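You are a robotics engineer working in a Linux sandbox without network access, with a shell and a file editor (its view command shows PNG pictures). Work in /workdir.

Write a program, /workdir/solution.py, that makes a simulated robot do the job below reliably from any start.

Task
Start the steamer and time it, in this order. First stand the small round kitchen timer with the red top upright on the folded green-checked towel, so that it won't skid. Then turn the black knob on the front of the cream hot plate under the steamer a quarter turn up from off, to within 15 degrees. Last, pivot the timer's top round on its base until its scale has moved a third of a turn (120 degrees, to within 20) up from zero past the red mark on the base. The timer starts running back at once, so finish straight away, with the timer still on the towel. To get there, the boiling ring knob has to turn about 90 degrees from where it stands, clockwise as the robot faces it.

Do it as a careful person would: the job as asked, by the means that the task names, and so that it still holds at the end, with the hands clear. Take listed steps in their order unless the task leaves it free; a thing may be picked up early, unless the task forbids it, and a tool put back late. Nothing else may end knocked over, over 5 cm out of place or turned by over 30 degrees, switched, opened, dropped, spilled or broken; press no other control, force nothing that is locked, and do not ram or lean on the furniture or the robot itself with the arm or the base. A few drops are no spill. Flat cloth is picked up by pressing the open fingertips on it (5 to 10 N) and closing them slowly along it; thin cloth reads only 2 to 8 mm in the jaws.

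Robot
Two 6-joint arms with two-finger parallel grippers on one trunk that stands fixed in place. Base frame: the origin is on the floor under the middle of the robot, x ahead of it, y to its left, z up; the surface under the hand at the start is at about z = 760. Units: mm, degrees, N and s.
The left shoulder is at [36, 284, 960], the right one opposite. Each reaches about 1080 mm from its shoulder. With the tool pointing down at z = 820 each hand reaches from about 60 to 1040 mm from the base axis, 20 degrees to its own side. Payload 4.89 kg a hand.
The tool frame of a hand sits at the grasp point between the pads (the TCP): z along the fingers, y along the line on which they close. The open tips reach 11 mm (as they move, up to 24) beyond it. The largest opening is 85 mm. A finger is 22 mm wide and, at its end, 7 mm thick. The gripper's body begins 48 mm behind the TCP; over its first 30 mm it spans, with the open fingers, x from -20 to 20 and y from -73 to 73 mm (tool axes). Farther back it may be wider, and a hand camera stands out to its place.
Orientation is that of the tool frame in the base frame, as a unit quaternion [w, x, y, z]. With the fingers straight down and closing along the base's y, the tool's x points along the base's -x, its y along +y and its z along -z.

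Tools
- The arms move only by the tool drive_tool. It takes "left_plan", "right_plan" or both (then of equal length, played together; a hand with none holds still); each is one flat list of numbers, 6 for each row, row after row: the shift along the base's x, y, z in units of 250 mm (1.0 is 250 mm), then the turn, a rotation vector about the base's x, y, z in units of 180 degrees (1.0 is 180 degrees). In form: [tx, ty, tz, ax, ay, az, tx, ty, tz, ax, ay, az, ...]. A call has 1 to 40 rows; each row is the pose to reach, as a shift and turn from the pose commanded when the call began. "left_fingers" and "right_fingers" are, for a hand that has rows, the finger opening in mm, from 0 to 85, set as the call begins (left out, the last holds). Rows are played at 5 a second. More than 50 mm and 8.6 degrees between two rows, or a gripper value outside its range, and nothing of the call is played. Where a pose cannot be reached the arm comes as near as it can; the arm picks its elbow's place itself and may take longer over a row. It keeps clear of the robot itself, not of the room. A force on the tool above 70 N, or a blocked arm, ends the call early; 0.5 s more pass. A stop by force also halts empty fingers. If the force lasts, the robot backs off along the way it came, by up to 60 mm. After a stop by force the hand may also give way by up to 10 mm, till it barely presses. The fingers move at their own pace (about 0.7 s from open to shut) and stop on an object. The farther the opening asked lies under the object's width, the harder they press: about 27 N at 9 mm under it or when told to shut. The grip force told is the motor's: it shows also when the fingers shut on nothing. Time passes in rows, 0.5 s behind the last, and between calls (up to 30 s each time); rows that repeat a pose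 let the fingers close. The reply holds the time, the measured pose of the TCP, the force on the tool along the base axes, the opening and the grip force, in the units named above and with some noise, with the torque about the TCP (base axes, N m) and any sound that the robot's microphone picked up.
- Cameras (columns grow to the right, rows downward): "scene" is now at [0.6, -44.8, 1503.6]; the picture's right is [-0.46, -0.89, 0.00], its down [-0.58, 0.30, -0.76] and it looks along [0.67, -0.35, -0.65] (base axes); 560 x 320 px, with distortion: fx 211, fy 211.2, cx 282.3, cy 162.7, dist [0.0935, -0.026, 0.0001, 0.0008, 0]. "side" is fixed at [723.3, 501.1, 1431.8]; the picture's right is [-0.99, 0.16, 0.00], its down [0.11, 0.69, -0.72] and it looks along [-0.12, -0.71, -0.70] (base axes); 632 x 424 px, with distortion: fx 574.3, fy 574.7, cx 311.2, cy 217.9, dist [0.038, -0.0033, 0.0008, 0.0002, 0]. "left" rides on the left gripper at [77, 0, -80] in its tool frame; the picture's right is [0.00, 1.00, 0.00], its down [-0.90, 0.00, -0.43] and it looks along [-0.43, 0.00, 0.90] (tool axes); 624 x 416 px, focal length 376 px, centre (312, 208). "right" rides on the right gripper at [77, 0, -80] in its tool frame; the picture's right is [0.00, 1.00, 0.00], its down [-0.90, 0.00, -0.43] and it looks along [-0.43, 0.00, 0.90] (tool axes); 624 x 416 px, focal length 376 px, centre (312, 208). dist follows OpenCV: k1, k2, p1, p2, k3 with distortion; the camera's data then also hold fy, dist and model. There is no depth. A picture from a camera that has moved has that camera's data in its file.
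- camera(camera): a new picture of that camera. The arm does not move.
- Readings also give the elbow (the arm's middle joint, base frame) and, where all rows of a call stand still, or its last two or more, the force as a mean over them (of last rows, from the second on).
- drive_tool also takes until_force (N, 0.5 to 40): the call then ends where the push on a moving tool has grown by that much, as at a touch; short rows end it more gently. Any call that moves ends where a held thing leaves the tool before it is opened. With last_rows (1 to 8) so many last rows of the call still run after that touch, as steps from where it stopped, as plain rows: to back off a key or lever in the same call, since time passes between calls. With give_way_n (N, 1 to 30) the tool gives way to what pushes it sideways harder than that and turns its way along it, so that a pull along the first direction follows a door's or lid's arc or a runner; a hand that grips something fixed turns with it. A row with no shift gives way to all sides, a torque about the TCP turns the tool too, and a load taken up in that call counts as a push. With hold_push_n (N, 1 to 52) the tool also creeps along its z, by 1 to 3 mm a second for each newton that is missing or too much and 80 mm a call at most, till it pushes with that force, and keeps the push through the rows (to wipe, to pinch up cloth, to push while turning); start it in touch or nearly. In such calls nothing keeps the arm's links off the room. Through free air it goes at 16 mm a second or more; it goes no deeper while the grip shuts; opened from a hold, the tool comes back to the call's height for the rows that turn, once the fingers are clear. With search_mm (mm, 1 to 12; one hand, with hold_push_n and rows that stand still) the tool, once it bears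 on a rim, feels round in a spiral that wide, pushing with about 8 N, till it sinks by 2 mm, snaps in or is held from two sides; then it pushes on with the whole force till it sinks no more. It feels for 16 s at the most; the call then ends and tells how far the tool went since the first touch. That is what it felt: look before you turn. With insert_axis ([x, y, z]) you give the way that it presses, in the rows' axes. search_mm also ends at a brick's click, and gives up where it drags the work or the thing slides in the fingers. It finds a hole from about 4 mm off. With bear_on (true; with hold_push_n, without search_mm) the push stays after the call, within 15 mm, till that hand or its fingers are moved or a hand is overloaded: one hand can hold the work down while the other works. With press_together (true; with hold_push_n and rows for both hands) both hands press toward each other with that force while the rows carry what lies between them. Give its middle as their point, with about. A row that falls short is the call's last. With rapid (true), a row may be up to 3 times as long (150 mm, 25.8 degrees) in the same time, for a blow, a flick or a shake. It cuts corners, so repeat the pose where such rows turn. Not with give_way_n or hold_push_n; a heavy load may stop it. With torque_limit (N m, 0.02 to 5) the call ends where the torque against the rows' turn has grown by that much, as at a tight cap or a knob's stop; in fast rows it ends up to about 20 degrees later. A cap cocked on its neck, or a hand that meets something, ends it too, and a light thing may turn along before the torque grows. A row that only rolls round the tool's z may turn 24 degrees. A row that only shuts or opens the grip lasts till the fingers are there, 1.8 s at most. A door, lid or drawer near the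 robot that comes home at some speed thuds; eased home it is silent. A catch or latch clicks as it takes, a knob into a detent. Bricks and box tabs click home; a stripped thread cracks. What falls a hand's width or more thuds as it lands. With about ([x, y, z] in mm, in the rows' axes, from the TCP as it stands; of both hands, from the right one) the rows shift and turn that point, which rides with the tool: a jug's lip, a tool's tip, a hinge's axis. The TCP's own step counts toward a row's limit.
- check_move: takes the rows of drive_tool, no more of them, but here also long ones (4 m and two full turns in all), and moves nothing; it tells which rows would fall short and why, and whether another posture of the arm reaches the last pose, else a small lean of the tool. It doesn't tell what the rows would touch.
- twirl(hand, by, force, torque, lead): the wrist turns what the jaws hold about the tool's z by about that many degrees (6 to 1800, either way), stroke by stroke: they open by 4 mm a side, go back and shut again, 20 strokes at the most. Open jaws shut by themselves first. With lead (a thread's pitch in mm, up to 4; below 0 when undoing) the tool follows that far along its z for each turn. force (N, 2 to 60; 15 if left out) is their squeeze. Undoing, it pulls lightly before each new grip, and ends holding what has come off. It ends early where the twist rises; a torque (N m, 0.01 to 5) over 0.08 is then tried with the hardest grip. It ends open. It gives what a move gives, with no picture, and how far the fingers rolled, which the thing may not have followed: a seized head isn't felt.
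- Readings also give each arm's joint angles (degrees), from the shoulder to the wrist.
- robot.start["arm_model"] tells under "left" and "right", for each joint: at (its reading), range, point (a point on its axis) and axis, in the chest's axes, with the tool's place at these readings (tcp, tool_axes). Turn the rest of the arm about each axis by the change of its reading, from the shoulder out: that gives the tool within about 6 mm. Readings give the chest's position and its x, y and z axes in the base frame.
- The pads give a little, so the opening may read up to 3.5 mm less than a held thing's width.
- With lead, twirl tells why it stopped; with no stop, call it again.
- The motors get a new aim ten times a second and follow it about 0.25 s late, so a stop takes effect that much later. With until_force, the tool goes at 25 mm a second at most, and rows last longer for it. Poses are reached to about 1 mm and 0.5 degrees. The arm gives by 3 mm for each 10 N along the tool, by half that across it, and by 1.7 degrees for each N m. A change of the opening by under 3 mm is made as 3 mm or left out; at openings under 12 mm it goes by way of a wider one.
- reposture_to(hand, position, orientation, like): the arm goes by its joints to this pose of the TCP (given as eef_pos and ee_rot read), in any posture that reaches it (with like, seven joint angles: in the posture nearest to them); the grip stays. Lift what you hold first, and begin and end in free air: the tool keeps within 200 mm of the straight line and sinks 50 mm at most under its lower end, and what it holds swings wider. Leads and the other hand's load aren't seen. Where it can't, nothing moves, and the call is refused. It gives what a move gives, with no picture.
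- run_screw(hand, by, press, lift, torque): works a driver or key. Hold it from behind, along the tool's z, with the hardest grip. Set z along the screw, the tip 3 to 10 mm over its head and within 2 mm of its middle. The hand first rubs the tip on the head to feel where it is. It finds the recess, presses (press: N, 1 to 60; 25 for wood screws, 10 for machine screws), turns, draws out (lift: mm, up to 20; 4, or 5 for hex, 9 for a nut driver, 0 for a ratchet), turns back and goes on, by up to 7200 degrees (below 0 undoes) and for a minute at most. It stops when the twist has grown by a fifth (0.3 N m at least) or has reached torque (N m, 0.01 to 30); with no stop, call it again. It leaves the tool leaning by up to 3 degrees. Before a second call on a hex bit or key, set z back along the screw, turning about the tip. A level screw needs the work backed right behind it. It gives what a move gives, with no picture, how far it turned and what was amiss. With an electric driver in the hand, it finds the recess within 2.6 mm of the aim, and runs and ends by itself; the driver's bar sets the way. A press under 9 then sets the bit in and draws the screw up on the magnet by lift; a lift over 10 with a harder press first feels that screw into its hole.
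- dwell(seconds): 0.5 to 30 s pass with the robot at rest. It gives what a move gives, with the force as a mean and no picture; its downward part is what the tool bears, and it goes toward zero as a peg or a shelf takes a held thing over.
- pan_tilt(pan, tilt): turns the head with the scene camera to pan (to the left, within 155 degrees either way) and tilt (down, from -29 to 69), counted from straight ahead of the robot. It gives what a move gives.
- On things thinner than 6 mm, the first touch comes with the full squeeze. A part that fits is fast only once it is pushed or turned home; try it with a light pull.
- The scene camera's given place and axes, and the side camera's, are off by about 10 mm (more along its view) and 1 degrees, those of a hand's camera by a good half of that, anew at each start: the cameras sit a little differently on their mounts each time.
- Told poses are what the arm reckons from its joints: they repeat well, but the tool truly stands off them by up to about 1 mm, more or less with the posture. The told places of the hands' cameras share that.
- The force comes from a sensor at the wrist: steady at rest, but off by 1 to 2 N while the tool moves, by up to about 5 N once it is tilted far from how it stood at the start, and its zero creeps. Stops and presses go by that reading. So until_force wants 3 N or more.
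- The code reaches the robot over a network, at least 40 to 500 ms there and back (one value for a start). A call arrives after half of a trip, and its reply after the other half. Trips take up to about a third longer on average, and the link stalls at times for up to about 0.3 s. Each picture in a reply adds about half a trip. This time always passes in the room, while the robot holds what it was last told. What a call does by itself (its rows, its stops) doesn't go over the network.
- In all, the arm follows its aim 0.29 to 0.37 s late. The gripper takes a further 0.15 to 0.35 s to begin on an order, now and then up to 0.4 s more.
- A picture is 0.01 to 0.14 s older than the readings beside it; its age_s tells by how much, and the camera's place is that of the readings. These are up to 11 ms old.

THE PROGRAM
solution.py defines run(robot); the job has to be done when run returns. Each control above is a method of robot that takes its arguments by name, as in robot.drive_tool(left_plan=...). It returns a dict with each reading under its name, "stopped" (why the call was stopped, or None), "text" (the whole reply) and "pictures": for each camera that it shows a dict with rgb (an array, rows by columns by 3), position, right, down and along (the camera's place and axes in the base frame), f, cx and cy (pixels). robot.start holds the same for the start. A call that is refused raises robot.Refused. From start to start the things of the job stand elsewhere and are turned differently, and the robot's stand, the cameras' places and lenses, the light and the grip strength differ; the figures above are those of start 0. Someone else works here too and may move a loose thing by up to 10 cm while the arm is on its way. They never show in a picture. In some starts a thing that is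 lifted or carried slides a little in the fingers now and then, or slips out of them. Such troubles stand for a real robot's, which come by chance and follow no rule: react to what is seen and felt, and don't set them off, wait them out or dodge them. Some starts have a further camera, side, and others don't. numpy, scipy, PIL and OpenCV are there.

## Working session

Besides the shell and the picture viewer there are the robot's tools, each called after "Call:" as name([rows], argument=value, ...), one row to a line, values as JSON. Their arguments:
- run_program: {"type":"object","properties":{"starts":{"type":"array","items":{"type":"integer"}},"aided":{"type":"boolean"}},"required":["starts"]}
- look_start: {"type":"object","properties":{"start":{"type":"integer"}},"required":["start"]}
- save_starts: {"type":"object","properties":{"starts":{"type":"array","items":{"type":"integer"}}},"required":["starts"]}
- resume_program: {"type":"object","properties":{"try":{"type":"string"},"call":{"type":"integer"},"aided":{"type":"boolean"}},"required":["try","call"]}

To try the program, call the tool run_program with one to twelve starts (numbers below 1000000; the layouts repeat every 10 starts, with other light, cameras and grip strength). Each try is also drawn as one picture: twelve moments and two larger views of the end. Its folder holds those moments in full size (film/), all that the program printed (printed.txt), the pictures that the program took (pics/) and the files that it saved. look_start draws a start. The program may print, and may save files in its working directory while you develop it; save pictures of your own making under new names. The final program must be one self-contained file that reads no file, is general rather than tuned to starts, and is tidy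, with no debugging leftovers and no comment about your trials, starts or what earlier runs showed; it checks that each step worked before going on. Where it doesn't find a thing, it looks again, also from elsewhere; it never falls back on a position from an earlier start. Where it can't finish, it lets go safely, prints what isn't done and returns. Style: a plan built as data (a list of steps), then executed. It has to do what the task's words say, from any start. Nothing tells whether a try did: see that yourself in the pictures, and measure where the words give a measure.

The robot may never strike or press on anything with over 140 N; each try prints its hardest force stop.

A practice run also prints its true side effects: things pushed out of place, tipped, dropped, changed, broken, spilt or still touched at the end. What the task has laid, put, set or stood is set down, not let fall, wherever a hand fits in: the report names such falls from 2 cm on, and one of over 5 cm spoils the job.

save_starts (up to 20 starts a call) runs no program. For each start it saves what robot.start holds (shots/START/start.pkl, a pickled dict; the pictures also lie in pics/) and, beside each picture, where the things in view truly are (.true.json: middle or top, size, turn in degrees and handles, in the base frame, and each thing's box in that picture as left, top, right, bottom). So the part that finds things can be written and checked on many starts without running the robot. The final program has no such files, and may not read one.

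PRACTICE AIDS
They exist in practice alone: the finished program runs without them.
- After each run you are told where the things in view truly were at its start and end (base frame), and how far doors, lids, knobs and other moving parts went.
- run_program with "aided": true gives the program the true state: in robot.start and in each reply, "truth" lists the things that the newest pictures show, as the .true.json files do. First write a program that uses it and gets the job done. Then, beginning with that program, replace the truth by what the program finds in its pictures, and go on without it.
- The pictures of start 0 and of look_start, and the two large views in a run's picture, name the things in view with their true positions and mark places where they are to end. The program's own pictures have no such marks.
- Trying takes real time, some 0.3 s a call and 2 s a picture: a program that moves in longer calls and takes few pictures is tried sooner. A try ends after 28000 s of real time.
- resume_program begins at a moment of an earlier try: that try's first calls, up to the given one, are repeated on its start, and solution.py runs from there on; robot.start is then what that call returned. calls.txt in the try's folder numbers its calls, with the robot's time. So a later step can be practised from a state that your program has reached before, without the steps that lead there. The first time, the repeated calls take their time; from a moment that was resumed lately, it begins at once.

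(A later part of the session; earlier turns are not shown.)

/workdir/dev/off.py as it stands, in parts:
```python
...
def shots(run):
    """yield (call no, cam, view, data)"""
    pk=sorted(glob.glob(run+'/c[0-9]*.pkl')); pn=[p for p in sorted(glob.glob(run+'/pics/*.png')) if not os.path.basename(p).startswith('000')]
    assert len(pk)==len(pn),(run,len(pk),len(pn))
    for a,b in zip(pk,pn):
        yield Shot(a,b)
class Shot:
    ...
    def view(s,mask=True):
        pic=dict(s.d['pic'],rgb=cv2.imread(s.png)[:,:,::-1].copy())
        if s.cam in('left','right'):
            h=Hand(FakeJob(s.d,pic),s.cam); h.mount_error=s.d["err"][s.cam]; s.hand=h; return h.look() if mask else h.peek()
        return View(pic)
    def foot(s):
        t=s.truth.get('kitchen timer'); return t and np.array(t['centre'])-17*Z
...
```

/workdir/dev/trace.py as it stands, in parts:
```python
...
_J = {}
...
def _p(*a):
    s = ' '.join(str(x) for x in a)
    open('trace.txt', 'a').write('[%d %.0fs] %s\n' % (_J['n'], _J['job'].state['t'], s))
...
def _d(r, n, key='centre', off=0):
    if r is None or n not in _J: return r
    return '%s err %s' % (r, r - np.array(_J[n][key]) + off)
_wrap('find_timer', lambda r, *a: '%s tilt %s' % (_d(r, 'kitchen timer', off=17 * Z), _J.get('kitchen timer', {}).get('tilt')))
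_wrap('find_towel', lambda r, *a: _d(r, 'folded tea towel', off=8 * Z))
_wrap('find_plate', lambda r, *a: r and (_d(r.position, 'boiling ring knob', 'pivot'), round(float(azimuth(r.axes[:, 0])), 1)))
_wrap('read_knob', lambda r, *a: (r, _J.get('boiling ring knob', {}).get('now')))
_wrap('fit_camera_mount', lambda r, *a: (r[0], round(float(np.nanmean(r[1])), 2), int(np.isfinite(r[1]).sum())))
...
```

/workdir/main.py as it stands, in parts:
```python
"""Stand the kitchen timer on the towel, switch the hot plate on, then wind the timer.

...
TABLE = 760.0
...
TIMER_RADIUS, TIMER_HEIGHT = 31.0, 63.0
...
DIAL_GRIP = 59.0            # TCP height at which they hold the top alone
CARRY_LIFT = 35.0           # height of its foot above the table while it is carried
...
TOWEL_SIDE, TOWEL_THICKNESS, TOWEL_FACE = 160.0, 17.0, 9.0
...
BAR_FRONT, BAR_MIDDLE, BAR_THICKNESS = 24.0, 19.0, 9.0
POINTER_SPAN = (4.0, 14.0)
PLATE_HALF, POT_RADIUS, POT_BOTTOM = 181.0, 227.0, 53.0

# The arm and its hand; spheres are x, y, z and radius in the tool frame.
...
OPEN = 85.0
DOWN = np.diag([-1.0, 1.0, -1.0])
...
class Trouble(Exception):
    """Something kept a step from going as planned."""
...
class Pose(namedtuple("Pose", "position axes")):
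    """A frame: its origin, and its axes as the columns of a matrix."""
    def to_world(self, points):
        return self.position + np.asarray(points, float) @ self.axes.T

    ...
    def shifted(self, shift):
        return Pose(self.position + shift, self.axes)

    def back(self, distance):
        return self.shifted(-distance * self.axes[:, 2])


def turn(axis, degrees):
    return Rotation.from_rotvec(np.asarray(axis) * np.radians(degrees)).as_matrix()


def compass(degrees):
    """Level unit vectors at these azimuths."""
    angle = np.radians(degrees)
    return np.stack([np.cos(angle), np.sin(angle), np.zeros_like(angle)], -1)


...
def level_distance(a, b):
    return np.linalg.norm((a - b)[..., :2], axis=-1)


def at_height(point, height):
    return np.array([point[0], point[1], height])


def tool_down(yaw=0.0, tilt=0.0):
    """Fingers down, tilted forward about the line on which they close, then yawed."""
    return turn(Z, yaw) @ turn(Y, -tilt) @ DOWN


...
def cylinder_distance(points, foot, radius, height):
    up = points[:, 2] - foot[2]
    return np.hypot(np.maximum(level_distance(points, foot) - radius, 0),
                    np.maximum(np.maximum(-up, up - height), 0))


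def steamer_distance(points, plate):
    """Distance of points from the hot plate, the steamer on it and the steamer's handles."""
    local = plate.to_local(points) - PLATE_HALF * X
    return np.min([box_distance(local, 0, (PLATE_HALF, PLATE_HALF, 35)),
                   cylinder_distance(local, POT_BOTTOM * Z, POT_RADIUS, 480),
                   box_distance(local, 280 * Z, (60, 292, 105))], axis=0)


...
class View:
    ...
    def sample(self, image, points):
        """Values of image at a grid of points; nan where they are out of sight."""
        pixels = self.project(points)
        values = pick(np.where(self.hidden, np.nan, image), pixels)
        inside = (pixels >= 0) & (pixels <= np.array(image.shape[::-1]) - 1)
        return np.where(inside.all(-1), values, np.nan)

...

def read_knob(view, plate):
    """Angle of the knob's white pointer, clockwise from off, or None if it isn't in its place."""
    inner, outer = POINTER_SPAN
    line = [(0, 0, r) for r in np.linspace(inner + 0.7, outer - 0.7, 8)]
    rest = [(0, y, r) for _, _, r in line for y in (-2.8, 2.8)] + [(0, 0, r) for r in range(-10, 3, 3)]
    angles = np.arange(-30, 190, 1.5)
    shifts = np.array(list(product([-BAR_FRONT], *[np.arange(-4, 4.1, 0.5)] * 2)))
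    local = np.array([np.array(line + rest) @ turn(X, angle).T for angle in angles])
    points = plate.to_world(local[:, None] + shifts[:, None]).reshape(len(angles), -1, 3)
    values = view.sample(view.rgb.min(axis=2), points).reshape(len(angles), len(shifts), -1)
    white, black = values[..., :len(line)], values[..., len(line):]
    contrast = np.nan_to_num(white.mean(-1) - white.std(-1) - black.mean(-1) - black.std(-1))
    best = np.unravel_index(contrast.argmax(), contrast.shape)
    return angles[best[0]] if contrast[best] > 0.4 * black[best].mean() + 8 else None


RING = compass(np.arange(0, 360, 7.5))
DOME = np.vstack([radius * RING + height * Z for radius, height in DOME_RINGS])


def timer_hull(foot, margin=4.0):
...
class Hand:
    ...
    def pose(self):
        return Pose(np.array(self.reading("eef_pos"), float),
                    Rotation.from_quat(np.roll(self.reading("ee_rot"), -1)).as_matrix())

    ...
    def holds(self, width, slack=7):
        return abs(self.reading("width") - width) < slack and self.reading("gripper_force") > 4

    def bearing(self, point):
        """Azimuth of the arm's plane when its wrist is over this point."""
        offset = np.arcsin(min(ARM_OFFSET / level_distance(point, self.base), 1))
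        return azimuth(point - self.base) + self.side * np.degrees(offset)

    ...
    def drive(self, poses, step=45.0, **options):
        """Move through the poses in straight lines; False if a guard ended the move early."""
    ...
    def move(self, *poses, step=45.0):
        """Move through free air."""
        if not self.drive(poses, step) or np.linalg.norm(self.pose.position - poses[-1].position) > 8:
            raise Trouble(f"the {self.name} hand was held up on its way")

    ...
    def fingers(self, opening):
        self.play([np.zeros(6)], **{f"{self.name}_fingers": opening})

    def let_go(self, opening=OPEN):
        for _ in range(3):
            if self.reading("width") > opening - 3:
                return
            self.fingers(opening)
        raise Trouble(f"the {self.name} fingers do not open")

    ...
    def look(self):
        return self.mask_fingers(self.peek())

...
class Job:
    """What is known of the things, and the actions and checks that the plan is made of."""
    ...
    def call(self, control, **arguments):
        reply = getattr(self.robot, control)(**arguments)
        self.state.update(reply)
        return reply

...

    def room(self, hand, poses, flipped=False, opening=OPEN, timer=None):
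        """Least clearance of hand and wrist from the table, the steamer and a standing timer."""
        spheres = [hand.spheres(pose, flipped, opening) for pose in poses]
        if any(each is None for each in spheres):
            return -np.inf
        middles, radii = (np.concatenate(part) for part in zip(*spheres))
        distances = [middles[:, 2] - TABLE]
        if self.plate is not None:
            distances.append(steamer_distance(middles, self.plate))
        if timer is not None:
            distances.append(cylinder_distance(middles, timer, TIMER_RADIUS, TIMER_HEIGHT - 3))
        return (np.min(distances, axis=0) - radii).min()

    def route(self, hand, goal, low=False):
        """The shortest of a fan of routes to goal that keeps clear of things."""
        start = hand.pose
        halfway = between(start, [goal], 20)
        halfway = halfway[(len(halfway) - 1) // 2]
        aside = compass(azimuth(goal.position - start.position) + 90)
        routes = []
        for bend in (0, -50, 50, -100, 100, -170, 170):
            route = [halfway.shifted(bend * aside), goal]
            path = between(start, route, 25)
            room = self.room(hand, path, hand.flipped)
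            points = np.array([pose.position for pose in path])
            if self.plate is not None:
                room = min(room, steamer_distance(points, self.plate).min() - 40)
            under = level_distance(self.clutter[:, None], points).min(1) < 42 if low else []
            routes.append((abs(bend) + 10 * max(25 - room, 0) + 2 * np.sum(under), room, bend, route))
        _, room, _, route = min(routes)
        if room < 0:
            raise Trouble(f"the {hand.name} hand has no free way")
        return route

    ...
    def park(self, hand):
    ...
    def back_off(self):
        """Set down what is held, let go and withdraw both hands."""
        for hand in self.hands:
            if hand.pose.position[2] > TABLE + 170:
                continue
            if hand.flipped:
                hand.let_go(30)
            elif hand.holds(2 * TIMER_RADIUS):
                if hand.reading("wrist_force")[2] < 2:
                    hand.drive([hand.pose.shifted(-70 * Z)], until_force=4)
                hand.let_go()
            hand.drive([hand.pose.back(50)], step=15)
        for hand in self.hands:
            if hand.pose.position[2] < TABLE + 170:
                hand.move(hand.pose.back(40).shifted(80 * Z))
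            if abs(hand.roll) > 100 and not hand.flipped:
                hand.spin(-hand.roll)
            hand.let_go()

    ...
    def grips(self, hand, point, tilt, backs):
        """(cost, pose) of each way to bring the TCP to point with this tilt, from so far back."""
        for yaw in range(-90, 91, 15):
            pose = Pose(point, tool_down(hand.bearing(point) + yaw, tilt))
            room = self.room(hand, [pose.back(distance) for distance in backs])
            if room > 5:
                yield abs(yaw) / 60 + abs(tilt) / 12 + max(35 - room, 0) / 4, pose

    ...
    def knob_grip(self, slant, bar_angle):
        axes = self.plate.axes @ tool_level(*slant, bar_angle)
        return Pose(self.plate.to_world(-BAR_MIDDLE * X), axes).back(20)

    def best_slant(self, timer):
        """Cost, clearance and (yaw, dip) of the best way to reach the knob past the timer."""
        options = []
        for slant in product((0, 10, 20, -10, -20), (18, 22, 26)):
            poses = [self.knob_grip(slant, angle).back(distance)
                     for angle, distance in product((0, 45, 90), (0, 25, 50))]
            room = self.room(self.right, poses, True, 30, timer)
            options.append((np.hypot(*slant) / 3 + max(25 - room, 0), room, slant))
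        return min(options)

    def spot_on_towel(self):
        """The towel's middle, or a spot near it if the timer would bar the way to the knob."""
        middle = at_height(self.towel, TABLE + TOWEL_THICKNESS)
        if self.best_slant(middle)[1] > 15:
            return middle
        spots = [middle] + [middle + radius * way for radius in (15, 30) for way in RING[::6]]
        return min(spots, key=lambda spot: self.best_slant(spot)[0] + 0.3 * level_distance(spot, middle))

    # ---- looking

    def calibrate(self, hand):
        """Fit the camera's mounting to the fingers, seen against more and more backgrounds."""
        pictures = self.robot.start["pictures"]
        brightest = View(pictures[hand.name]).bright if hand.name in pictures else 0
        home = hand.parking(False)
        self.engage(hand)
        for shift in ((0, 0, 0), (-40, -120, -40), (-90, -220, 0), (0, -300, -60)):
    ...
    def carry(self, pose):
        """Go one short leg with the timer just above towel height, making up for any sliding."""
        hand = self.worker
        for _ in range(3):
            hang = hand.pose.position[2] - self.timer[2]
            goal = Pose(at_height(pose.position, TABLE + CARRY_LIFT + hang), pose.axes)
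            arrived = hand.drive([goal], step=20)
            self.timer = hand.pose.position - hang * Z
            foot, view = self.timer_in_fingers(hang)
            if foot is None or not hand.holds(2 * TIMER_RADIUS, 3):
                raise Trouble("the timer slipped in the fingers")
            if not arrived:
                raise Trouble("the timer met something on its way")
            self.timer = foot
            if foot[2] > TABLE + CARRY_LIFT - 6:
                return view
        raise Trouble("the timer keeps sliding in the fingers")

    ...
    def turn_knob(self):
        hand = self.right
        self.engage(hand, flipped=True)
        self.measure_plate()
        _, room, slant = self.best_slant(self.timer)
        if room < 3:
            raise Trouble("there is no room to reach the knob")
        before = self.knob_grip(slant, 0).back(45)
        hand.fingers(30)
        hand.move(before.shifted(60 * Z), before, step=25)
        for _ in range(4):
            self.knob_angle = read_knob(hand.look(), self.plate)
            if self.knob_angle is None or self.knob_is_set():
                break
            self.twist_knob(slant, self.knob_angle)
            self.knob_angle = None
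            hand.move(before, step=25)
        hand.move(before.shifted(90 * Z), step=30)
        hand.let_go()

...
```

```bash
cd /workdir && python3 - <<'EOF'
s=open('main.py').read()
def rep(a,b):
    global s
    assert s.count(a)==1,(s.count(a),a)
    s=s.replace(a,b)
old=s[s.index('    def room(self, hand'):s.index('    def route(self')]
new='''    def room(self, hand, poses, flipped=False, opening=OPEN, distance=None):
        """Least clearance of hand and wrist from table and steamer, or by another distance."""
        spheres = [hand.spheres(pose, flipped, opening) for pose in poses]
        if any(each is None for each in spheres):
            return -np.inf
        middles, radii = (np.concatenate(part) for part in zip(*spheres))
        return ((distance or self.furniture_distance)(middles) - radii).min()

    def furniture_distance(self, points):
        height = points[:, 2] - TABLE
        return height if self.plate is None else np.minimum(height, steamer_distance(points, self.plate))

'''
s=s.replace(old,new)
old=s[s.index('    def best_slant(self, timer):'):s.index('    # ---- looking')]
new='''    def best_slant(self, timer):
        """Cost, clearance and (yaw, dip) of the best way to reach the knob past the timer."""
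        def timer_distance(points):
            return cylinder_distance(points, timer, TIMER_RADIUS, TIMER_HEIGHT - 3)

        options = []
        for slant in product((0, 10, -10, 20, -20), (18, 22, 26)):
            poses = [self.knob_grip(slant, angle).back(distance)
                     for angle, distance in product((0, 45, 90), (0, 25, 50))]
            fixed, loose = (self.room(self.right, poses, True, KNOB_OPENING, distance)
                            for distance in (None, timer_distance))
            cost = np.hypot(*slant) / 3 + 2 * max(10 - fixed, 0) + max(20 - loose, 0)
            options.append((cost + 100 * (min(fixed, loose) < 2), min(fixed, loose), slant))
        return min(options)

    def spot_on_towel(self):
        """The towel's middle, or a spot near it if the timer would bar the way to the knob."""
        middle = at_height(self.towel, TABLE + TOWEL_THICKNESS)
        if self.best_slant(middle)[0] < 20:
            return middle
        spots = [middle] + [middle + radius * way for radius in (18, 35) for way in RING[::6]]
        return min(spots, key=lambda spot: self.best_slant(spot)[0] + 0.2 * level_distance(spot, middle))

'''
s=s.replace(old,new)
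rep('''        if room < 3:
''','''        if room < 2:
''')
rep("hand.fingers(30)","hand.fingers(KNOB_OPENING)")
s=s.replace("hand.let_go(30)","hand.let_go(KNOB_OPENING)")
rep("POINTER_SPAN = (4.0, 14.0)\n","POINTER_SPAN = (4.0, 14.0)\nKNOB_OPENING = 30.0         # of the fingers, to go round the knob's bar\n")
rep('''                yield abs(yaw) / 60 + abs(tilt) / 12 + max(35 - room, 0) / 4, pose''','''                crossing = max(-hand.side * point[1] - 200, 0)
                yield abs(yaw) / 60 + tilt / 12 + max(35 - room, 0) / 4 + crossing / 15, pose''')
rep('''            if foot is None or not hand.holds(2 * TIMER_RADIUS, 3):
                raise Trouble("the timer slipped in the fingers")
            if not arrived:
                raise Trouble("the timer met something on its way")
            self.timer = foot
            if foot[2] > TABLE + CARRY_LIFT - 6:
                return view
''','''            if not hand.holds(2 * TIMER_RADIUS, 3):
                raise Trouble("the timer slipped out of the fingers")
            if not arrived:
                raise Trouble("the timer met something on its way")
            self.timer = hand.pose.position - DIAL_GRIP * Z if foot is None else foot
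            if self.timer[2] > TABLE + CARRY_LIFT - 6:
                return view
''')
rep('''        """Go one short leg with the timer just above towel height, making up for any sliding."""''',
'''        """Go one short leg with the timer just above towel height, making up for any sliding.

        A timer that hangs too crooked to be measured is taken to hang as low as it can.
        """''')
# knob: pointer also corrects the sideways place
old=s[s.index('def read_knob(view, plate):'):s.index('RING = compass')]
new='''def read_knob(view, plate):
    """Angle of the knob's white pointer, clockwise from off, and the plate's frame as moved
    sideways to match it; the angle is None if the pointer isn't in its place."""
    inner, outer = POINTER_SPAN
    line = [(0, 0, r) for r in np.linspace(inner + 0.7, outer - 0.7, 8)]
    rest = [(0, y, r) for _, _, r in line for y in (-2.8, 2.8)] + [(0, 0, r) for r in range(-10, 3, 3)]
    angles = np.arange(-30, 190, 1.5)
    shifts = np.array(list(product([-BAR_FRONT], *[np.arange(-6, 6.1, 0.5)] * 2)))
    local = np.array([np.array(line + rest) @ turn(X, angle).T for angle in angles])
    points = plate.to_world(local[:, None] + shifts[:, None]).reshape(len(angles), -1, 3)
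    values = view.sample(view.rgb.min(axis=2), points).reshape(len(angles), len(shifts), -1)
    white, black = values[..., :len(line)], values[..., len(line):]
    contrast = np.nan_to_num(white.mean(-1) - white.std(-1) - black.mean(-1) - black.std(-1))
    best = np.unravel_index(contrast.argmax(), contrast.shape)
    if contrast[best] < 0.4 * black[best].mean() + 8:
        return None, plate
    return angles[best[0]], plate.shifted(shifts[best[1], 1] * plate.axes[:, 1])


'''
s=s.replace(old,new)
rep("self.knob_angle = read_knob(hand.look(), self.plate)","self.knob_angle, self.plate = read_knob(hand.look(), self.plate)")
open('main.py','w').write(s)
s=open('dev/trace.py').read()
rep("lambda r, *a: (r, _J.get('boiling ring knob', {}).get('now'))","lambda r, *a: (r[0] and float(r[0]), _J.get('boiling ring knob', {}).get('now'), _d(r[1].position, 'boiling ring knob', 'pivot'))")
open('dev/trace.py','w').write(s)
EOF
cat > t.py <<'EOF'
from dev.off import *
from multiprocessing import Pool
def f(run):
    ns=[int(m.group(1)) for m in re.finditer(r'\[(\d+) \d+s\] read_knob',open(run+'/trace.txt').read())]
    out=[]
    for s in shots(run):
        if s.n in ns:
            v=s.view(); k=s.truth['boiling ring knob']; piv=np.array(k['pivot']); a,p=read_knob(v,s.plate)
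            out.append([k['now']>45,np.nan if a is None else a-k['now'],s.plate.position[1]-piv[1],p.position[1]-piv[1]])
    return out
R=np.array(sum(Pool(2).map(f,sorted(glob.glob('runs/01[123]_*'))),[]),float)
np.set_printoptions(precision=2)
for k in (0,1):
    r=R[R[:,0]==k][:,1:]; print(len(r),'none',np.isnan(r).sum(0),'\n mean',np.nanmean(r,0),'\n std',np.nanstd(r,0),'\n max',np.nanmax(abs(r),0))
EOF
python3 t.py
```

```text
28 none [0 0 0] 
 mean [ 0.05  0.1  -0.15] 
 std [1.72 0.93 0.57] 
 max [3.   2.86 1.4 ]
28 none [0 0 0] 
 mean [0.23 0.1  0.22] 
 std [1.58 0.93 0.57] 
 max [3.2  2.86 1.36]
```

```bash
cd /workdir && cat > dev/prologue.py <<'EOF'


# ======== development prologue: rearrange things first (not part of the final program)
_run = run
def _true(n): return np.array(_J[n]['centre'], float)
def _drag(job, to):
    h = job.left; p = _true('folded tea towel'); ax = tool_down(h.bearing(p), 10)
    h.fingers(30); h.move(Pose(at_height(p, 900), ax)); h.drive([Pose(at_height(p, 790), ax)], until_force=6)
    h.drive([Pose(at_height(to, h.pose.position[2]), ax)], step=12, hold_push_n=10)
    h.move(h.pose.shifted(130 * Z)); h.let_go()
def _move(job, to, tilt=0, drop=False, lying=False, yaw=0):
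    h = job.left; p = at_height(_true('kitchen timer'), 798); ax = tool_down(h.bearing(p), tilt if not lying else 60)
    h.move(Pose(p, ax).back(130)); h.move(Pose(p, ax), step=15); h.fingers(0); h.move(h.pose.shifted(80 * Z))
    to = np.array(to, float); ax = tool_down(h.bearing(to) + yaw, tilt if not lying else -30)
    h.move(Pose(at_height(to, 860) - (40 * X if tilt > 30 else 0), ax)); h.move(Pose(at_height(to, 830), ax))
    if not drop: h.drive([Pose(at_height(to, 780), ax)], until_force=4)
    h.let_go(); h.move(h.pose.back(110))
def _offset(name, attr, d):
    f = getattr(Job, name); done = []
    def g(self):
        r = f(self)
        if not done: done.append(1); setattr(self, attr, getattr(self, attr) + np.array(d, float))
        return r
    setattr(Job, name, g)
class _Proxy:
    def __init__(s, r, st): s.r, s.start = r, st
    def __getattr__(s, k): return getattr(s.r, k)
def run(robot):
    job = Job(robot)
    for t in robot.start['truth']: _J[t['name']] = t
    key = [665, 793, 606, 709, 614, 979, 701, 799, 817, 625].index(int(_true('kitchen timer')[0]))
    job.call('dwell', seconds=0.5); job.park(job.right)
    SCENARIOS[key](job)
    job.left.move(Pose(np.array([522, 203, 1013.]), DOWN))
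    _p('PROLOGUE DONE', key)
    _run(_Proxy(robot, dict(job.state, pictures={})))
EOF
cat > dev/scen1.py <<'EOF'
SCENARIOS = {
 0: lambda j: _drag(j, [700, -160]),
 1: lambda j: _drag(j, [630, -290]),
 2: lambda j: _move(j, [790, -160, 0], tilt=40),
 3: lambda j: _move(j, _true('folded tea towel') + 86 * compass(121.), drop=True),
 4: lambda j: _move(j, [750, 285, 0]),
 5: lambda j: _move(j, [620, -250, 0], tilt=15),
 6: lambda j: _move(j, _true('folded tea towel') + 95 * compass(103.), drop=True),
 7: lambda j: _offset('locate_timer', 'timer', (-60, 70, 0)),
 8: lambda j: _offset('locate_towel', 'towel', (-40, 90, 0)),
 9: lambda j: _move(j, [890, 215, 0]),
}
EOF
cat main.py dev/trace.py dev/prologue.py dev/scen1.py > solution.py; python3 -c "import solution"
```

```text
(no output)
```

Call:
run_program(starts=[130,131,132,133,134,135,136,137,138,139], aided=true)

```text
start 130: the program ran to its end; ended at 162 s after 97 calls; force stops 1, the hardest at 70 N; side effects: none; picture: runs/014_start130/film.png
truly, at the start (base frame, mm): kitchen timer middle [665.0, 81.0, 777.0], turned 26.0 degrees; folded tea towel middle [607.0, -107.0, 768.0], turned -96.0 degrees; boiling ring knob middle [870.0, -160.0, 805.0], turned to 0.0 degrees (shut 0.0, open 165.0); dial middle [665.0, 81.0, 808.0], turned to 0.0 degrees (shut 0.0, open 355.0); teaspoon middle [785.0, 215.0, 767.0], turned 7.0 degrees; cheese bowl middle [785.0, 348.0, 794.0], turned -50.0 degrees; dish cloth middle [794.0, -429.0, 774.0], its own corners [[708.0, -464.0, 761.0], [808.0, -326.0, 762.0], [894.0, -397.0, 761.0], [718.0, -528.0, 762.0]], 33% lying open
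truly, at the end (base frame, mm): kitchen timer middle [611.0, -108.0, 794.0], turned 10.0 degrees; folded tea towel middle [611.0, -109.0, 768.0], turned -96.0 degrees; boiling ring knob middle [870.0, -160.0, 805.0], turned to 90.6 degrees (shut 0.0, open 165.0); dial middle [611.0, -108.0, 824.0], turned to 119.6 degrees (shut 0.0, open 355.0); dish cloth middle [794.0, -429.0, 774.0], its own corners [[708.0, -464.0, 761.0], [808.0, -326.0, 762.0], [894.0, -397.0, 761.0], [718.0, -528.0, 762.0]], 33% lying open; teaspoon middle [785.0, 215.0, 767.0], turned 7.0 degrees
truly, parts that move: boiling ring knob turns from 0 (shut) to 165 (open) degrees: 0 at the start, 0 to 90.6 on the way, 90.6 at the end; dial turns from 0 (shut) to 355 (open) degrees: 0 at the start, 0 to 126.8 on the way, 119.6 at the end
The timer stands on the towel and runs, and the hot plate is on.

start 131: the program ran to its end; ended at 184 s after 101 calls; force stops 0; side effects: folded towel was pushed out of place; picture: runs/014_start131/film.png
truly, at the start (base frame, mm): kitchen timer middle [793.0, 84.0, 777.0], turned 118.0 degrees; folded tea towel middle [619.0, -186.0, 768.0], turned -156.0 degrees; boiling ring knob middle [920.0, -160.0, 805.0], turned to 0.0 degrees (shut 0.0, open 165.0); dial middle [793.0, 84.0, 808.0], turned to 0.0 degrees (shut 0.0, open 355.0); dish cloth middle [844.0, -429.0, 774.0], its own corners [[758.0, -464.0, 761.0], [858.0, -326.0, 762.0], [944.0, -397.0, 761.0], [768.0, -528.0, 762.0]], 33% lying open; teaspoon middle [835.0, 215.0, 767.0], turned 7.0 degrees; cheese bowl middle [835.0, 348.0, 794.0], turned -50.0 degrees; lower steamer tray middle [1110.0, -160.0, 1090.0], turned -90.0 degrees
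truly, at the end (base frame, mm): kitchen timer middle [631.0, -237.0, 794.0], turned 90.0 degrees; folded tea towel middle [630.0, -236.0, 768.0], turned -149.0 degrees; boiling ring knob middle [920.0, -160.0, 805.0], turned to 89.5 degrees (shut 0.0, open 165.0); dial middle [631.0, -237.0, 824.0], turned to 120.8 degrees (shut 0.0, open 355.0); dish cloth middle [844.0, -429.0, 774.0], its own corners [[758.0, -464.0, 761.0], [858.0, -326.0, 762.0], [944.0, -397.0, 761.0], [768.0, -528.0, 762.0]], 33% lying open
truly, parts that move: boiling ring knob turns from 0 (shut) to 165 (open) degrees: 0 at the start, 0 to 89.5 on the way, 89.5 at the end; dial turns from 0 (shut) to 355 (open) degrees: 0 at the start, 0 to 124.9 on the way, 120.8 at the end
The timer stands on the towel and runs, and the hot plate is on.

start 132: the program ran to its end; ended at 156 s after 98 calls; force stops 0; side effects: none; picture: runs/014_start132/film.png
truly, at the start (base frame, mm): kitchen timer middle [606.0, 111.0, 777.0], turned -83.0 degrees; folded tea towel middle [563.0, -151.0, 768.0], turned 124.0 degrees; boiling ring knob middle [870.0, -160.0, 805.0], turned to 0.0 degrees (shut 0.0, open 165.0); dial middle [606.0, 111.0, 808.0], turned to 0.0 degrees (shut 0.0, open 355.0); dish cloth middle [794.0, -429.0, 774.0], its own corners [[708.0, -464.0, 761.0], [808.0, -326.0, 762.0], [894.0, -397.0, 761.0], [718.0, -528.0, 762.0]], 33% lying open; teaspoon middle [785.0, 215.0, 767.0], turned 7.0 degrees; cheese bowl middle [785.0, 348.0, 794.0], turned -50.0 degrees
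truly, at the end (base frame, mm): kitchen timer middle [563.0, -154.0, 794.0], turned -120.0 degrees; folded tea towel middle [563.0, -151.0, 768.0], turned 124.0 degrees; boiling ring knob middle [870.0, -160.0, 805.0], turned to 90.2 degrees (shut 0.0, open 165.0); dial middle [563.0, -154.0, 824.0], turned to 123.6 degrees (shut 0.0, open 355.0); dish cloth middle [794.0, -429.0, 774.0], its own corners [[708.0, -464.0, 761.0], [808.0, -326.0, 762.0], [894.0, -397.0, 761.0], [718.0, -528.0, 762.0]], 33% lying open
truly, parts that move: boiling ring knob turns from 0 (shut) to 165 (open) degrees: 0 at the start, 0 to 90.2 on the way, 90.2 at the end; dial turns from 0 (shut) to 355 (open) degrees: 0 at the start, 0 to 126.7 on the way, 123.6 at the end
The timer stands on the towel and runs, and the hot plate is on.

start 133: the program ran to its end; ended at 667 s after 310 calls; force stops 0; side effects: none; picture: runs/014_start133/film.png
truly, at the start (base frame, mm): kitchen timer middle [709.0, 191.0, 777.0], turned -81.0 degrees; folded tea towel middle [617.0, 33.0, 768.0], turned 121.0 degrees; boiling ring knob middle [920.0, -160.0, 805.0], turned to 0.0 degrees (shut 0.0, open 165.0); dial middle [709.0, 191.0, 808.0], turned to 0.0 degrees (shut 0.0, open 355.0); dish cloth middle [844.0, -429.0, 774.0], its own corners [[758.0, -464.0, 761.0], [858.0, -326.0, 762.0], [944.0, -397.0, 761.0], [768.0, -528.0, 762.0]], 33% lying open; cheese bowl middle [835.0, 348.0, 794.0], turned -50.0 degrees; teaspoon middle [835.0, 215.0, 767.0], turned 7.0 degrees; lower steamer tray middle [1110.0, -160.0, 1090.0], turned -90.0 degrees; steamer pot middle [1110.0, -160.0, 961.0], turned -90.0 degrees
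truly, at the end (base frame, mm): kitchen timer middle [571.0, 107.0, 788.0], turned -108.0 degrees; folded tea towel middle [617.0, 33.0, 768.0], turned 122.0 degrees; boiling ring knob middle [920.0, -160.0, 805.0], turned to 0.0 degrees (shut 0.0, open 165.0); dial middle [564.0, 119.0, 815.0], turned to 1.0 degrees (shut 0.0, open 355.0); dish cloth middle [844.0, -429.0, 774.0], its own corners [[758.0, -464.0, 761.0], [858.0, -326.0, 762.0], [944.0, -397.0, 761.0], [768.0, -528.0, 762.0]], 33% lying open; lower steamer tray middle [1110.0, -160.0, 1090.0], turned -90.0 degrees; steamer pot middle [1110.0, -160.0, 961.0], turned -90.0 degrees; boiling ring middle [1110.0, -160.0, 809.0], turned -90.0 degrees; steamer lid middle [1110.0, -160.0, 1224.0], turned -90.0 degrees
truly, parts that move: boiling ring knob turns from 0 (shut) to 165 (open) degrees: 0 at the start, 0 to 0 on the way, 0 at the end; dial turns from 0 (shut) to 355 (open) degrees: 0 at the start, 0 to 1 on the way, 1 at the end; anthurium leaf turns from -25 (shut) to 35 (open) degrees: 0.1 at the start, 0.1 to 0.1 on the way, 0.1 at the end; anthurium leaf turns from -25 (shut) to 35 (open) degrees: 0.1 at the start, 0.1 to 0.1 on the way, 0.1 at the end
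Trying to stand the timer upright on the towel: the timer is nowhere to be seen.
Trying to stand the timer upright on the towel: the timer is nowhere to be seen.
Trying to stand the timer upright on the towel: the timer is nowhere to be seen.
Trying to stand the timer upright on the towel: the timer is nowhere to be seen.
Trying to stand the timer upright on the towel: the timer is nowhere to be seen.
Trying to stand the timer upright on the towel: the timer is nowhere to be seen.
Trying to stand the timer upright on the towel: the timer is nowhere to be seen.
Not done: stand the timer upright on the towel; turn the knob a quarter turn up from off; wind the timer a third of a turn.

start 134: the program ran to its end; ended at 178 s after 98 calls; force stops 0; side effects: none; picture: runs/014_start134/film.png
truly, at the start (base frame, mm): kitchen timer middle [614.0, 247.0, 777.0], turned -103.0 degrees; folded tea towel middle [598.0, -47.0, 768.0], turned -1.0 degrees; boiling ring knob middle [920.0, -160.0, 805.0], turned to 0.0 degrees (shut 0.0, open 165.0); dial middle [614.0, 247.0, 808.0], turned to 0.0 degrees (shut 0.0, open 355.0); cheese bowl middle [835.0, 348.0, 794.0], turned -50.0 degrees; teaspoon middle [835.0, 215.0, 767.0], turned 7.0 degrees; dish cloth middle [844.0, -429.0, 774.0], its own corners [[758.0, -464.0, 761.0], [858.0, -326.0, 762.0], [944.0, -397.0, 761.0], [768.0, -528.0, 762.0]], 33% lying open; fully topped muffin tin middle [1002.0, 448.0, 776.0], turned 127.0 degrees; part-topped muffin tin middle [890.0, 598.0, 776.0], turned 127.0 degrees
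truly, at the end (base frame, mm): kitchen timer middle [592.0, -48.0, 794.0], turned -130.0 degrees; folded tea towel middle [598.0, -47.0, 768.0], turned -1.0 degrees; boiling ring knob middle [920.0, -160.0, 805.0], turned to 90.4 degrees (shut 0.0, open 165.0); dial middle [592.0, -48.0, 824.0], turned to 124.0 degrees (shut 0.0, open 355.0); dish cloth middle [844.0, -429.0, 774.0], its own corners [[758.0, -464.0, 761.0], [858.0, -326.0, 762.0], [944.0, -397.0, 761.0], [768.0, -528.0, 762.0]], 33% lying open; teaspoon middle [835.0, 215.0, 767.0], turned 7.0 degrees
truly, parts that move: boiling ring knob turns from 0 (shut) to 165 (open) degrees: 0 at the start, 0 to 90.4 on the way, 90.4 at the end; dial turns from 0 (shut) to 355 (open) degrees: 0 at the start, 0 to 127.4 on the way, 124 at the end
The timer stands on the towel and runs, and the hot plate is on.

start 135: the program ran to its end; ended at 167 s after 102 calls; force stops 0; side effects: none; picture: runs/014_start135/film.png
truly, at the start (base frame, mm): kitchen timer middle [979.0, 148.0, 777.0], turned 180.0 degrees; folded tea towel middle [668.0, 60.0, 768.0], turned 69.0 degrees; boiling ring knob middle [970.0, -160.0, 805.0], turned to 0.0 degrees (shut 0.0, open 165.0); dial middle [979.0, 148.0, 808.0], turned to 0.0 degrees (shut 0.0, open 355.0); cheese bowl middle [885.0, 348.0, 794.0], turned -50.0 degrees; teaspoon middle [885.0, 215.0, 767.0], turned 7.0 degrees
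truly, at the end (base frame, mm): kitchen timer middle [671.0, 64.0, 794.0], turned 169.0 degrees; folded tea towel middle [668.0, 60.0, 768.0], turned 69.0 degrees; boiling ring knob middle [970.0, -160.0, 805.0], turned to 90.1 degrees (shut 0.0, open 165.0); dial middle [671.0, 64.0, 824.0], turned to 124.0 degrees (shut 0.0, open 355.0); teaspoon middle [885.0, 215.0, 767.0], turned 7.0 degrees; cheese bowl middle [885.0, 348.0, 794.0], turned -50.0 degrees; dish cloth middle [894.0, -430.0, 774.0], its own corners [[808.0, -464.0, 761.0], [908.0, -326.0, 762.0], [994.0, -397.0, 761.0], [818.0, -528.0, 762.0]], 33% lying open
truly, parts that move: boiling ring knob turns from 0 (shut) to 165 (open) degrees: 0 at the start, 0 to 90.1 on the way, 90.1 at the end; dial turns from 0 (shut) to 355 (open) degrees: 0 at the start, 0 to 127 on the way, 124 at the end
The timer stands on the towel and runs, and the hot plate is on.

start 136: the program ran to its end; ended at 369 s after 196 calls; force stops 0; side effects: none; picture: runs/014_start136/film.png
truly, at the start (base frame, mm): kitchen timer middle [701.0, 159.0, 777.0], turned 45.0 degrees; folded tea towel middle [651.0, -56.0, 768.0], turned 13.0 degrees; boiling ring knob middle [970.0, -160.0, 805.0], turned to 0.0 degrees (shut 0.0, open 165.0); dial middle [701.0, 159.0, 808.0], turned to 0.0 degrees (shut 0.0, open 355.0); dish cloth middle [894.0, -430.0, 774.0], its own corners [[808.0, -464.0, 761.0], [908.0, -326.0, 762.0], [994.0, -397.0, 761.0], [818.0, -528.0, 762.0]], 33% lying open; teaspoon middle [885.0, 215.0, 767.0], turned 7.0 degrees; cheese bowl middle [885.0, 348.0, 794.0], turned -50.0 degrees
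truly, at the end (base frame, mm): kitchen timer middle [627.0, 39.0, 786.0], turned 29.0 degrees; folded tea towel middle [651.0, -57.0, 768.0], turned 13.0 degrees; boiling ring knob middle [970.0, -160.0, 805.0], turned to 0.0 degrees (shut 0.0, open 165.0); dial middle [624.0, 49.0, 815.0], turned to 1.0 degrees (shut 0.0, open 355.0); teaspoon middle [885.0, 215.0, 767.0], turned 7.0 degrees; cheese bowl middle [885.0, 348.0, 794.0], turned -50.0 degrees
truly, parts that move: boiling ring knob turns from 0 (shut) to 165 (open) degrees: 0 at the start, 0 to 0 on the way, 0 at the end; dial turns from 0 (shut) to 355 (open) degrees: 0 at the start, 0 to 1.4 on the way, 1 at the end
Trying to stand the timer upright on the towel: the timer is no longer where it was.
Trying to stand the timer upright on the towel: the timer is no longer where it was.
Trying to stand the timer upright on the towel: the timer is no longer where it was.
Trying to stand the timer upright on the towel: the timer is nowhere to be seen.
Trying to stand the timer upright on the towel: the timer is nowhere to be seen.
Trying to stand the timer upright on the towel: the timer is no longer where it was.
Trying to stand the timer upright on the towel: the timer is no longer where it was.
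Not done: stand the timer upright on the towel; turn the knob a quarter turn up from off; wind the timer a third of a turn.

start 137: the program ran to its end; ended at 159 s after 97 calls; force stops 0; side effects: none; picture: runs/014_start137/film.png
truly, at the start (base frame, mm): kitchen timer middle [799.0, 120.0, 777.0], turned 68.0 degrees; folded tea towel middle [676.0, -74.0, 768.0], turned 54.0 degrees; boiling ring knob middle [870.0, -160.0, 805.0], turned to 0.0 degrees (shut 0.0, open 165.0); dial middle [799.0, 120.0, 808.0], turned to 0.0 degrees (shut 0.0, open 355.0); dish cloth middle [794.0, -429.0, 774.0], its own corners [[708.0, -464.0, 761.0], [808.0, -326.0, 762.0], [894.0, -397.0, 761.0], [718.0, -528.0, 762.0]], 33% lying open; teaspoon middle [785.0, 215.0, 767.0], turned 7.0 degrees; cheese bowl middle [785.0, 348.0, 794.0], turned -50.0 degrees
truly, at the end (base frame, mm): kitchen timer middle [677.0, -76.0, 794.0], turned 79.0 degrees; folded tea towel middle [676.0, -74.0, 768.0], turned 54.0 degrees; boiling ring knob middle [870.0, -160.0, 805.0], turned to 90.1 degrees (shut 0.0, open 165.0); dial middle [677.0, -76.0, 824.0], turned to 121.5 degrees (shut 0.0, open 355.0); dish cloth middle [794.0, -429.0, 774.0], its own corners [[708.0, -464.0, 761.0], [808.0, -326.0, 762.0], [894.0, -397.0, 761.0], [718.0, -528.0, 762.0]], 33% lying open; teaspoon middle [785.0, 215.0, 767.0], turned 7.0 degrees; steamer pot middle [1060.0, -160.0, 961.0], turned -90.0 degrees; lower steamer tray middle [1060.0, -160.0, 1090.0], turned -90.0 degrees; boiling ring middle [1060.0, -160.0, 809.0], turned -90.0 degrees
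truly, parts that move: boiling ring knob turns from 0 (shut) to 165 (open) degrees: 0 at the start, 0 to 90.1 on the way, 90.1 at the end; dial turns from 0 (shut) to 355 (open) degrees: 0 at the start, 0 to 124.5 on the way, 121.5 at the end
Trying to stand the timer upright on the towel: the timer is no longer where it was.
The timer stands on the towel and runs, and the hot plate is on.

start 138: the program ran to its end; ended at 196 s after 122 calls; force stops 0; side effects: none; picture: runs/014_start138/film.png
truly, at the start (base frame, mm): kitchen timer middle [817.0, -65.0, 777.0], turned -68.0 degrees; folded tea towel middle [645.0, -126.0, 768.0], turned 120.0 degrees; boiling ring knob middle [920.0, -160.0, 805.0], turned to 0.0 degrees (shut 0.0, open 165.0); dial middle [817.0, -65.0, 808.0], turned to 0.0 degrees (shut 0.0, open 355.0); teaspoon middle [835.0, 215.0, 767.0], turned 7.0 degrees; cheese bowl middle [835.0, 348.0, 794.0], turned -50.0 degrees; dish cloth middle [844.0, -429.0, 774.0], its own corners [[758.0, -464.0, 761.0], [858.0, -326.0, 762.0], [944.0, -397.0, 761.0], [768.0, -528.0, 762.0]], 33% lying open
truly, at the end (base frame, mm): kitchen timer middle [643.0, -125.0, 794.0], turned -79.0 degrees; folded tea towel middle [645.0, -126.0, 768.0], turned 120.0 degrees; boiling ring knob middle [920.0, -160.0, 805.0], turned to 90.3 degrees (shut 0.0, open 165.0); dial middle [643.0, -125.0, 824.0], turned to 123.3 degrees (shut 0.0, open 355.0); dish cloth middle [844.0, -429.0, 774.0], its own corners [[758.0, -464.0, 761.0], [858.0, -326.0, 762.0], [944.0, -397.0, 761.0], [768.0, -528.0, 762.0]], 33% lying open; teaspoon middle [835.0, 215.0, 767.0], turned 7.0 degrees
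truly, parts that move: boiling ring knob turns from 0 (shut) to 165 (open) degrees: 0 at the start, 0 to 90.3 on the way, 90.3 at the end; dial turns from 0 (shut) to 355 (open) degrees: 0 at the start, 0 to 126.6 on the way, 123.3 at the end
Trying to stand the timer upright on the towel: the timer slipped out of the fingers.
Trying to stand the timer upright on the towel: the timer slipped out of the fingers.
The timer stands on the towel and runs, and the hot plate is on.

start 139: the program ran to its end; ended at 164 s after 106 calls; force stops 0; side effects: none; picture: runs/014_start139/film.png
truly, at the start (base frame, mm): kitchen timer middle [625.0, 199.0, 777.0], turned 129.0 degrees; folded tea towel middle [579.0, -50.0, 768.0], turned 103.0 degrees; boiling ring knob middle [870.0, -160.0, 805.0], turned to 0.0 degrees (shut 0.0, open 165.0); dial middle [625.0, 199.0, 808.0], turned to 0.0 degrees (shut 0.0, open 355.0); dish cloth middle [794.0, -429.0, 774.0], its own corners [[708.0, -464.0, 761.0], [808.0, -326.0, 762.0], [894.0, -397.0, 761.0], [718.0, -528.0, 762.0]], 33% lying open; cheese bowl middle [785.0, 348.0, 794.0], turned -50.0 degrees; teaspoon middle [785.0, 215.0, 767.0], turned 7.0 degrees; lower steamer tray middle [1060.0, -160.0, 1090.0], turned -90.0 degrees; steamer pot middle [1060.0, -160.0, 961.0], turned -90.0 degrees; steamer lid middle [1060.0, -160.0, 1224.0], turned -90.0 degrees
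truly, at the end (base frame, mm): kitchen timer middle [581.0, -48.0, 794.0], turned 105.0 degrees; folded tea towel middle [579.0, -50.0, 768.0], turned 103.0 degrees; boiling ring knob middle [870.0, -160.0, 805.0], turned to 89.6 degrees (shut 0.0, open 165.0); dial middle [581.0, -48.0, 824.0], turned to 122.9 degrees (shut 0.0, open 355.0); dish cloth middle [794.0, -429.0, 774.0], its own corners [[708.0, -464.0, 761.0], [808.0, -326.0, 762.0], [894.0, -397.0, 761.0], [718.0, -528.0, 762.0]], 33% lying open; teaspoon middle [785.0, 215.0, 767.0], turned 7.0 degrees
truly, parts that move: boiling ring knob turns from 0 (shut) to 165 (open) degrees: 0 at the start, 0 to 89.6 on the way, 89.6 at the end; dial turns from 0 (shut) to 355 (open) degrees: 0 at the start, 0 to 125.7 on the way, 122.9 at the end
The timer stands on the towel and runs, and the hot plate is on.
```

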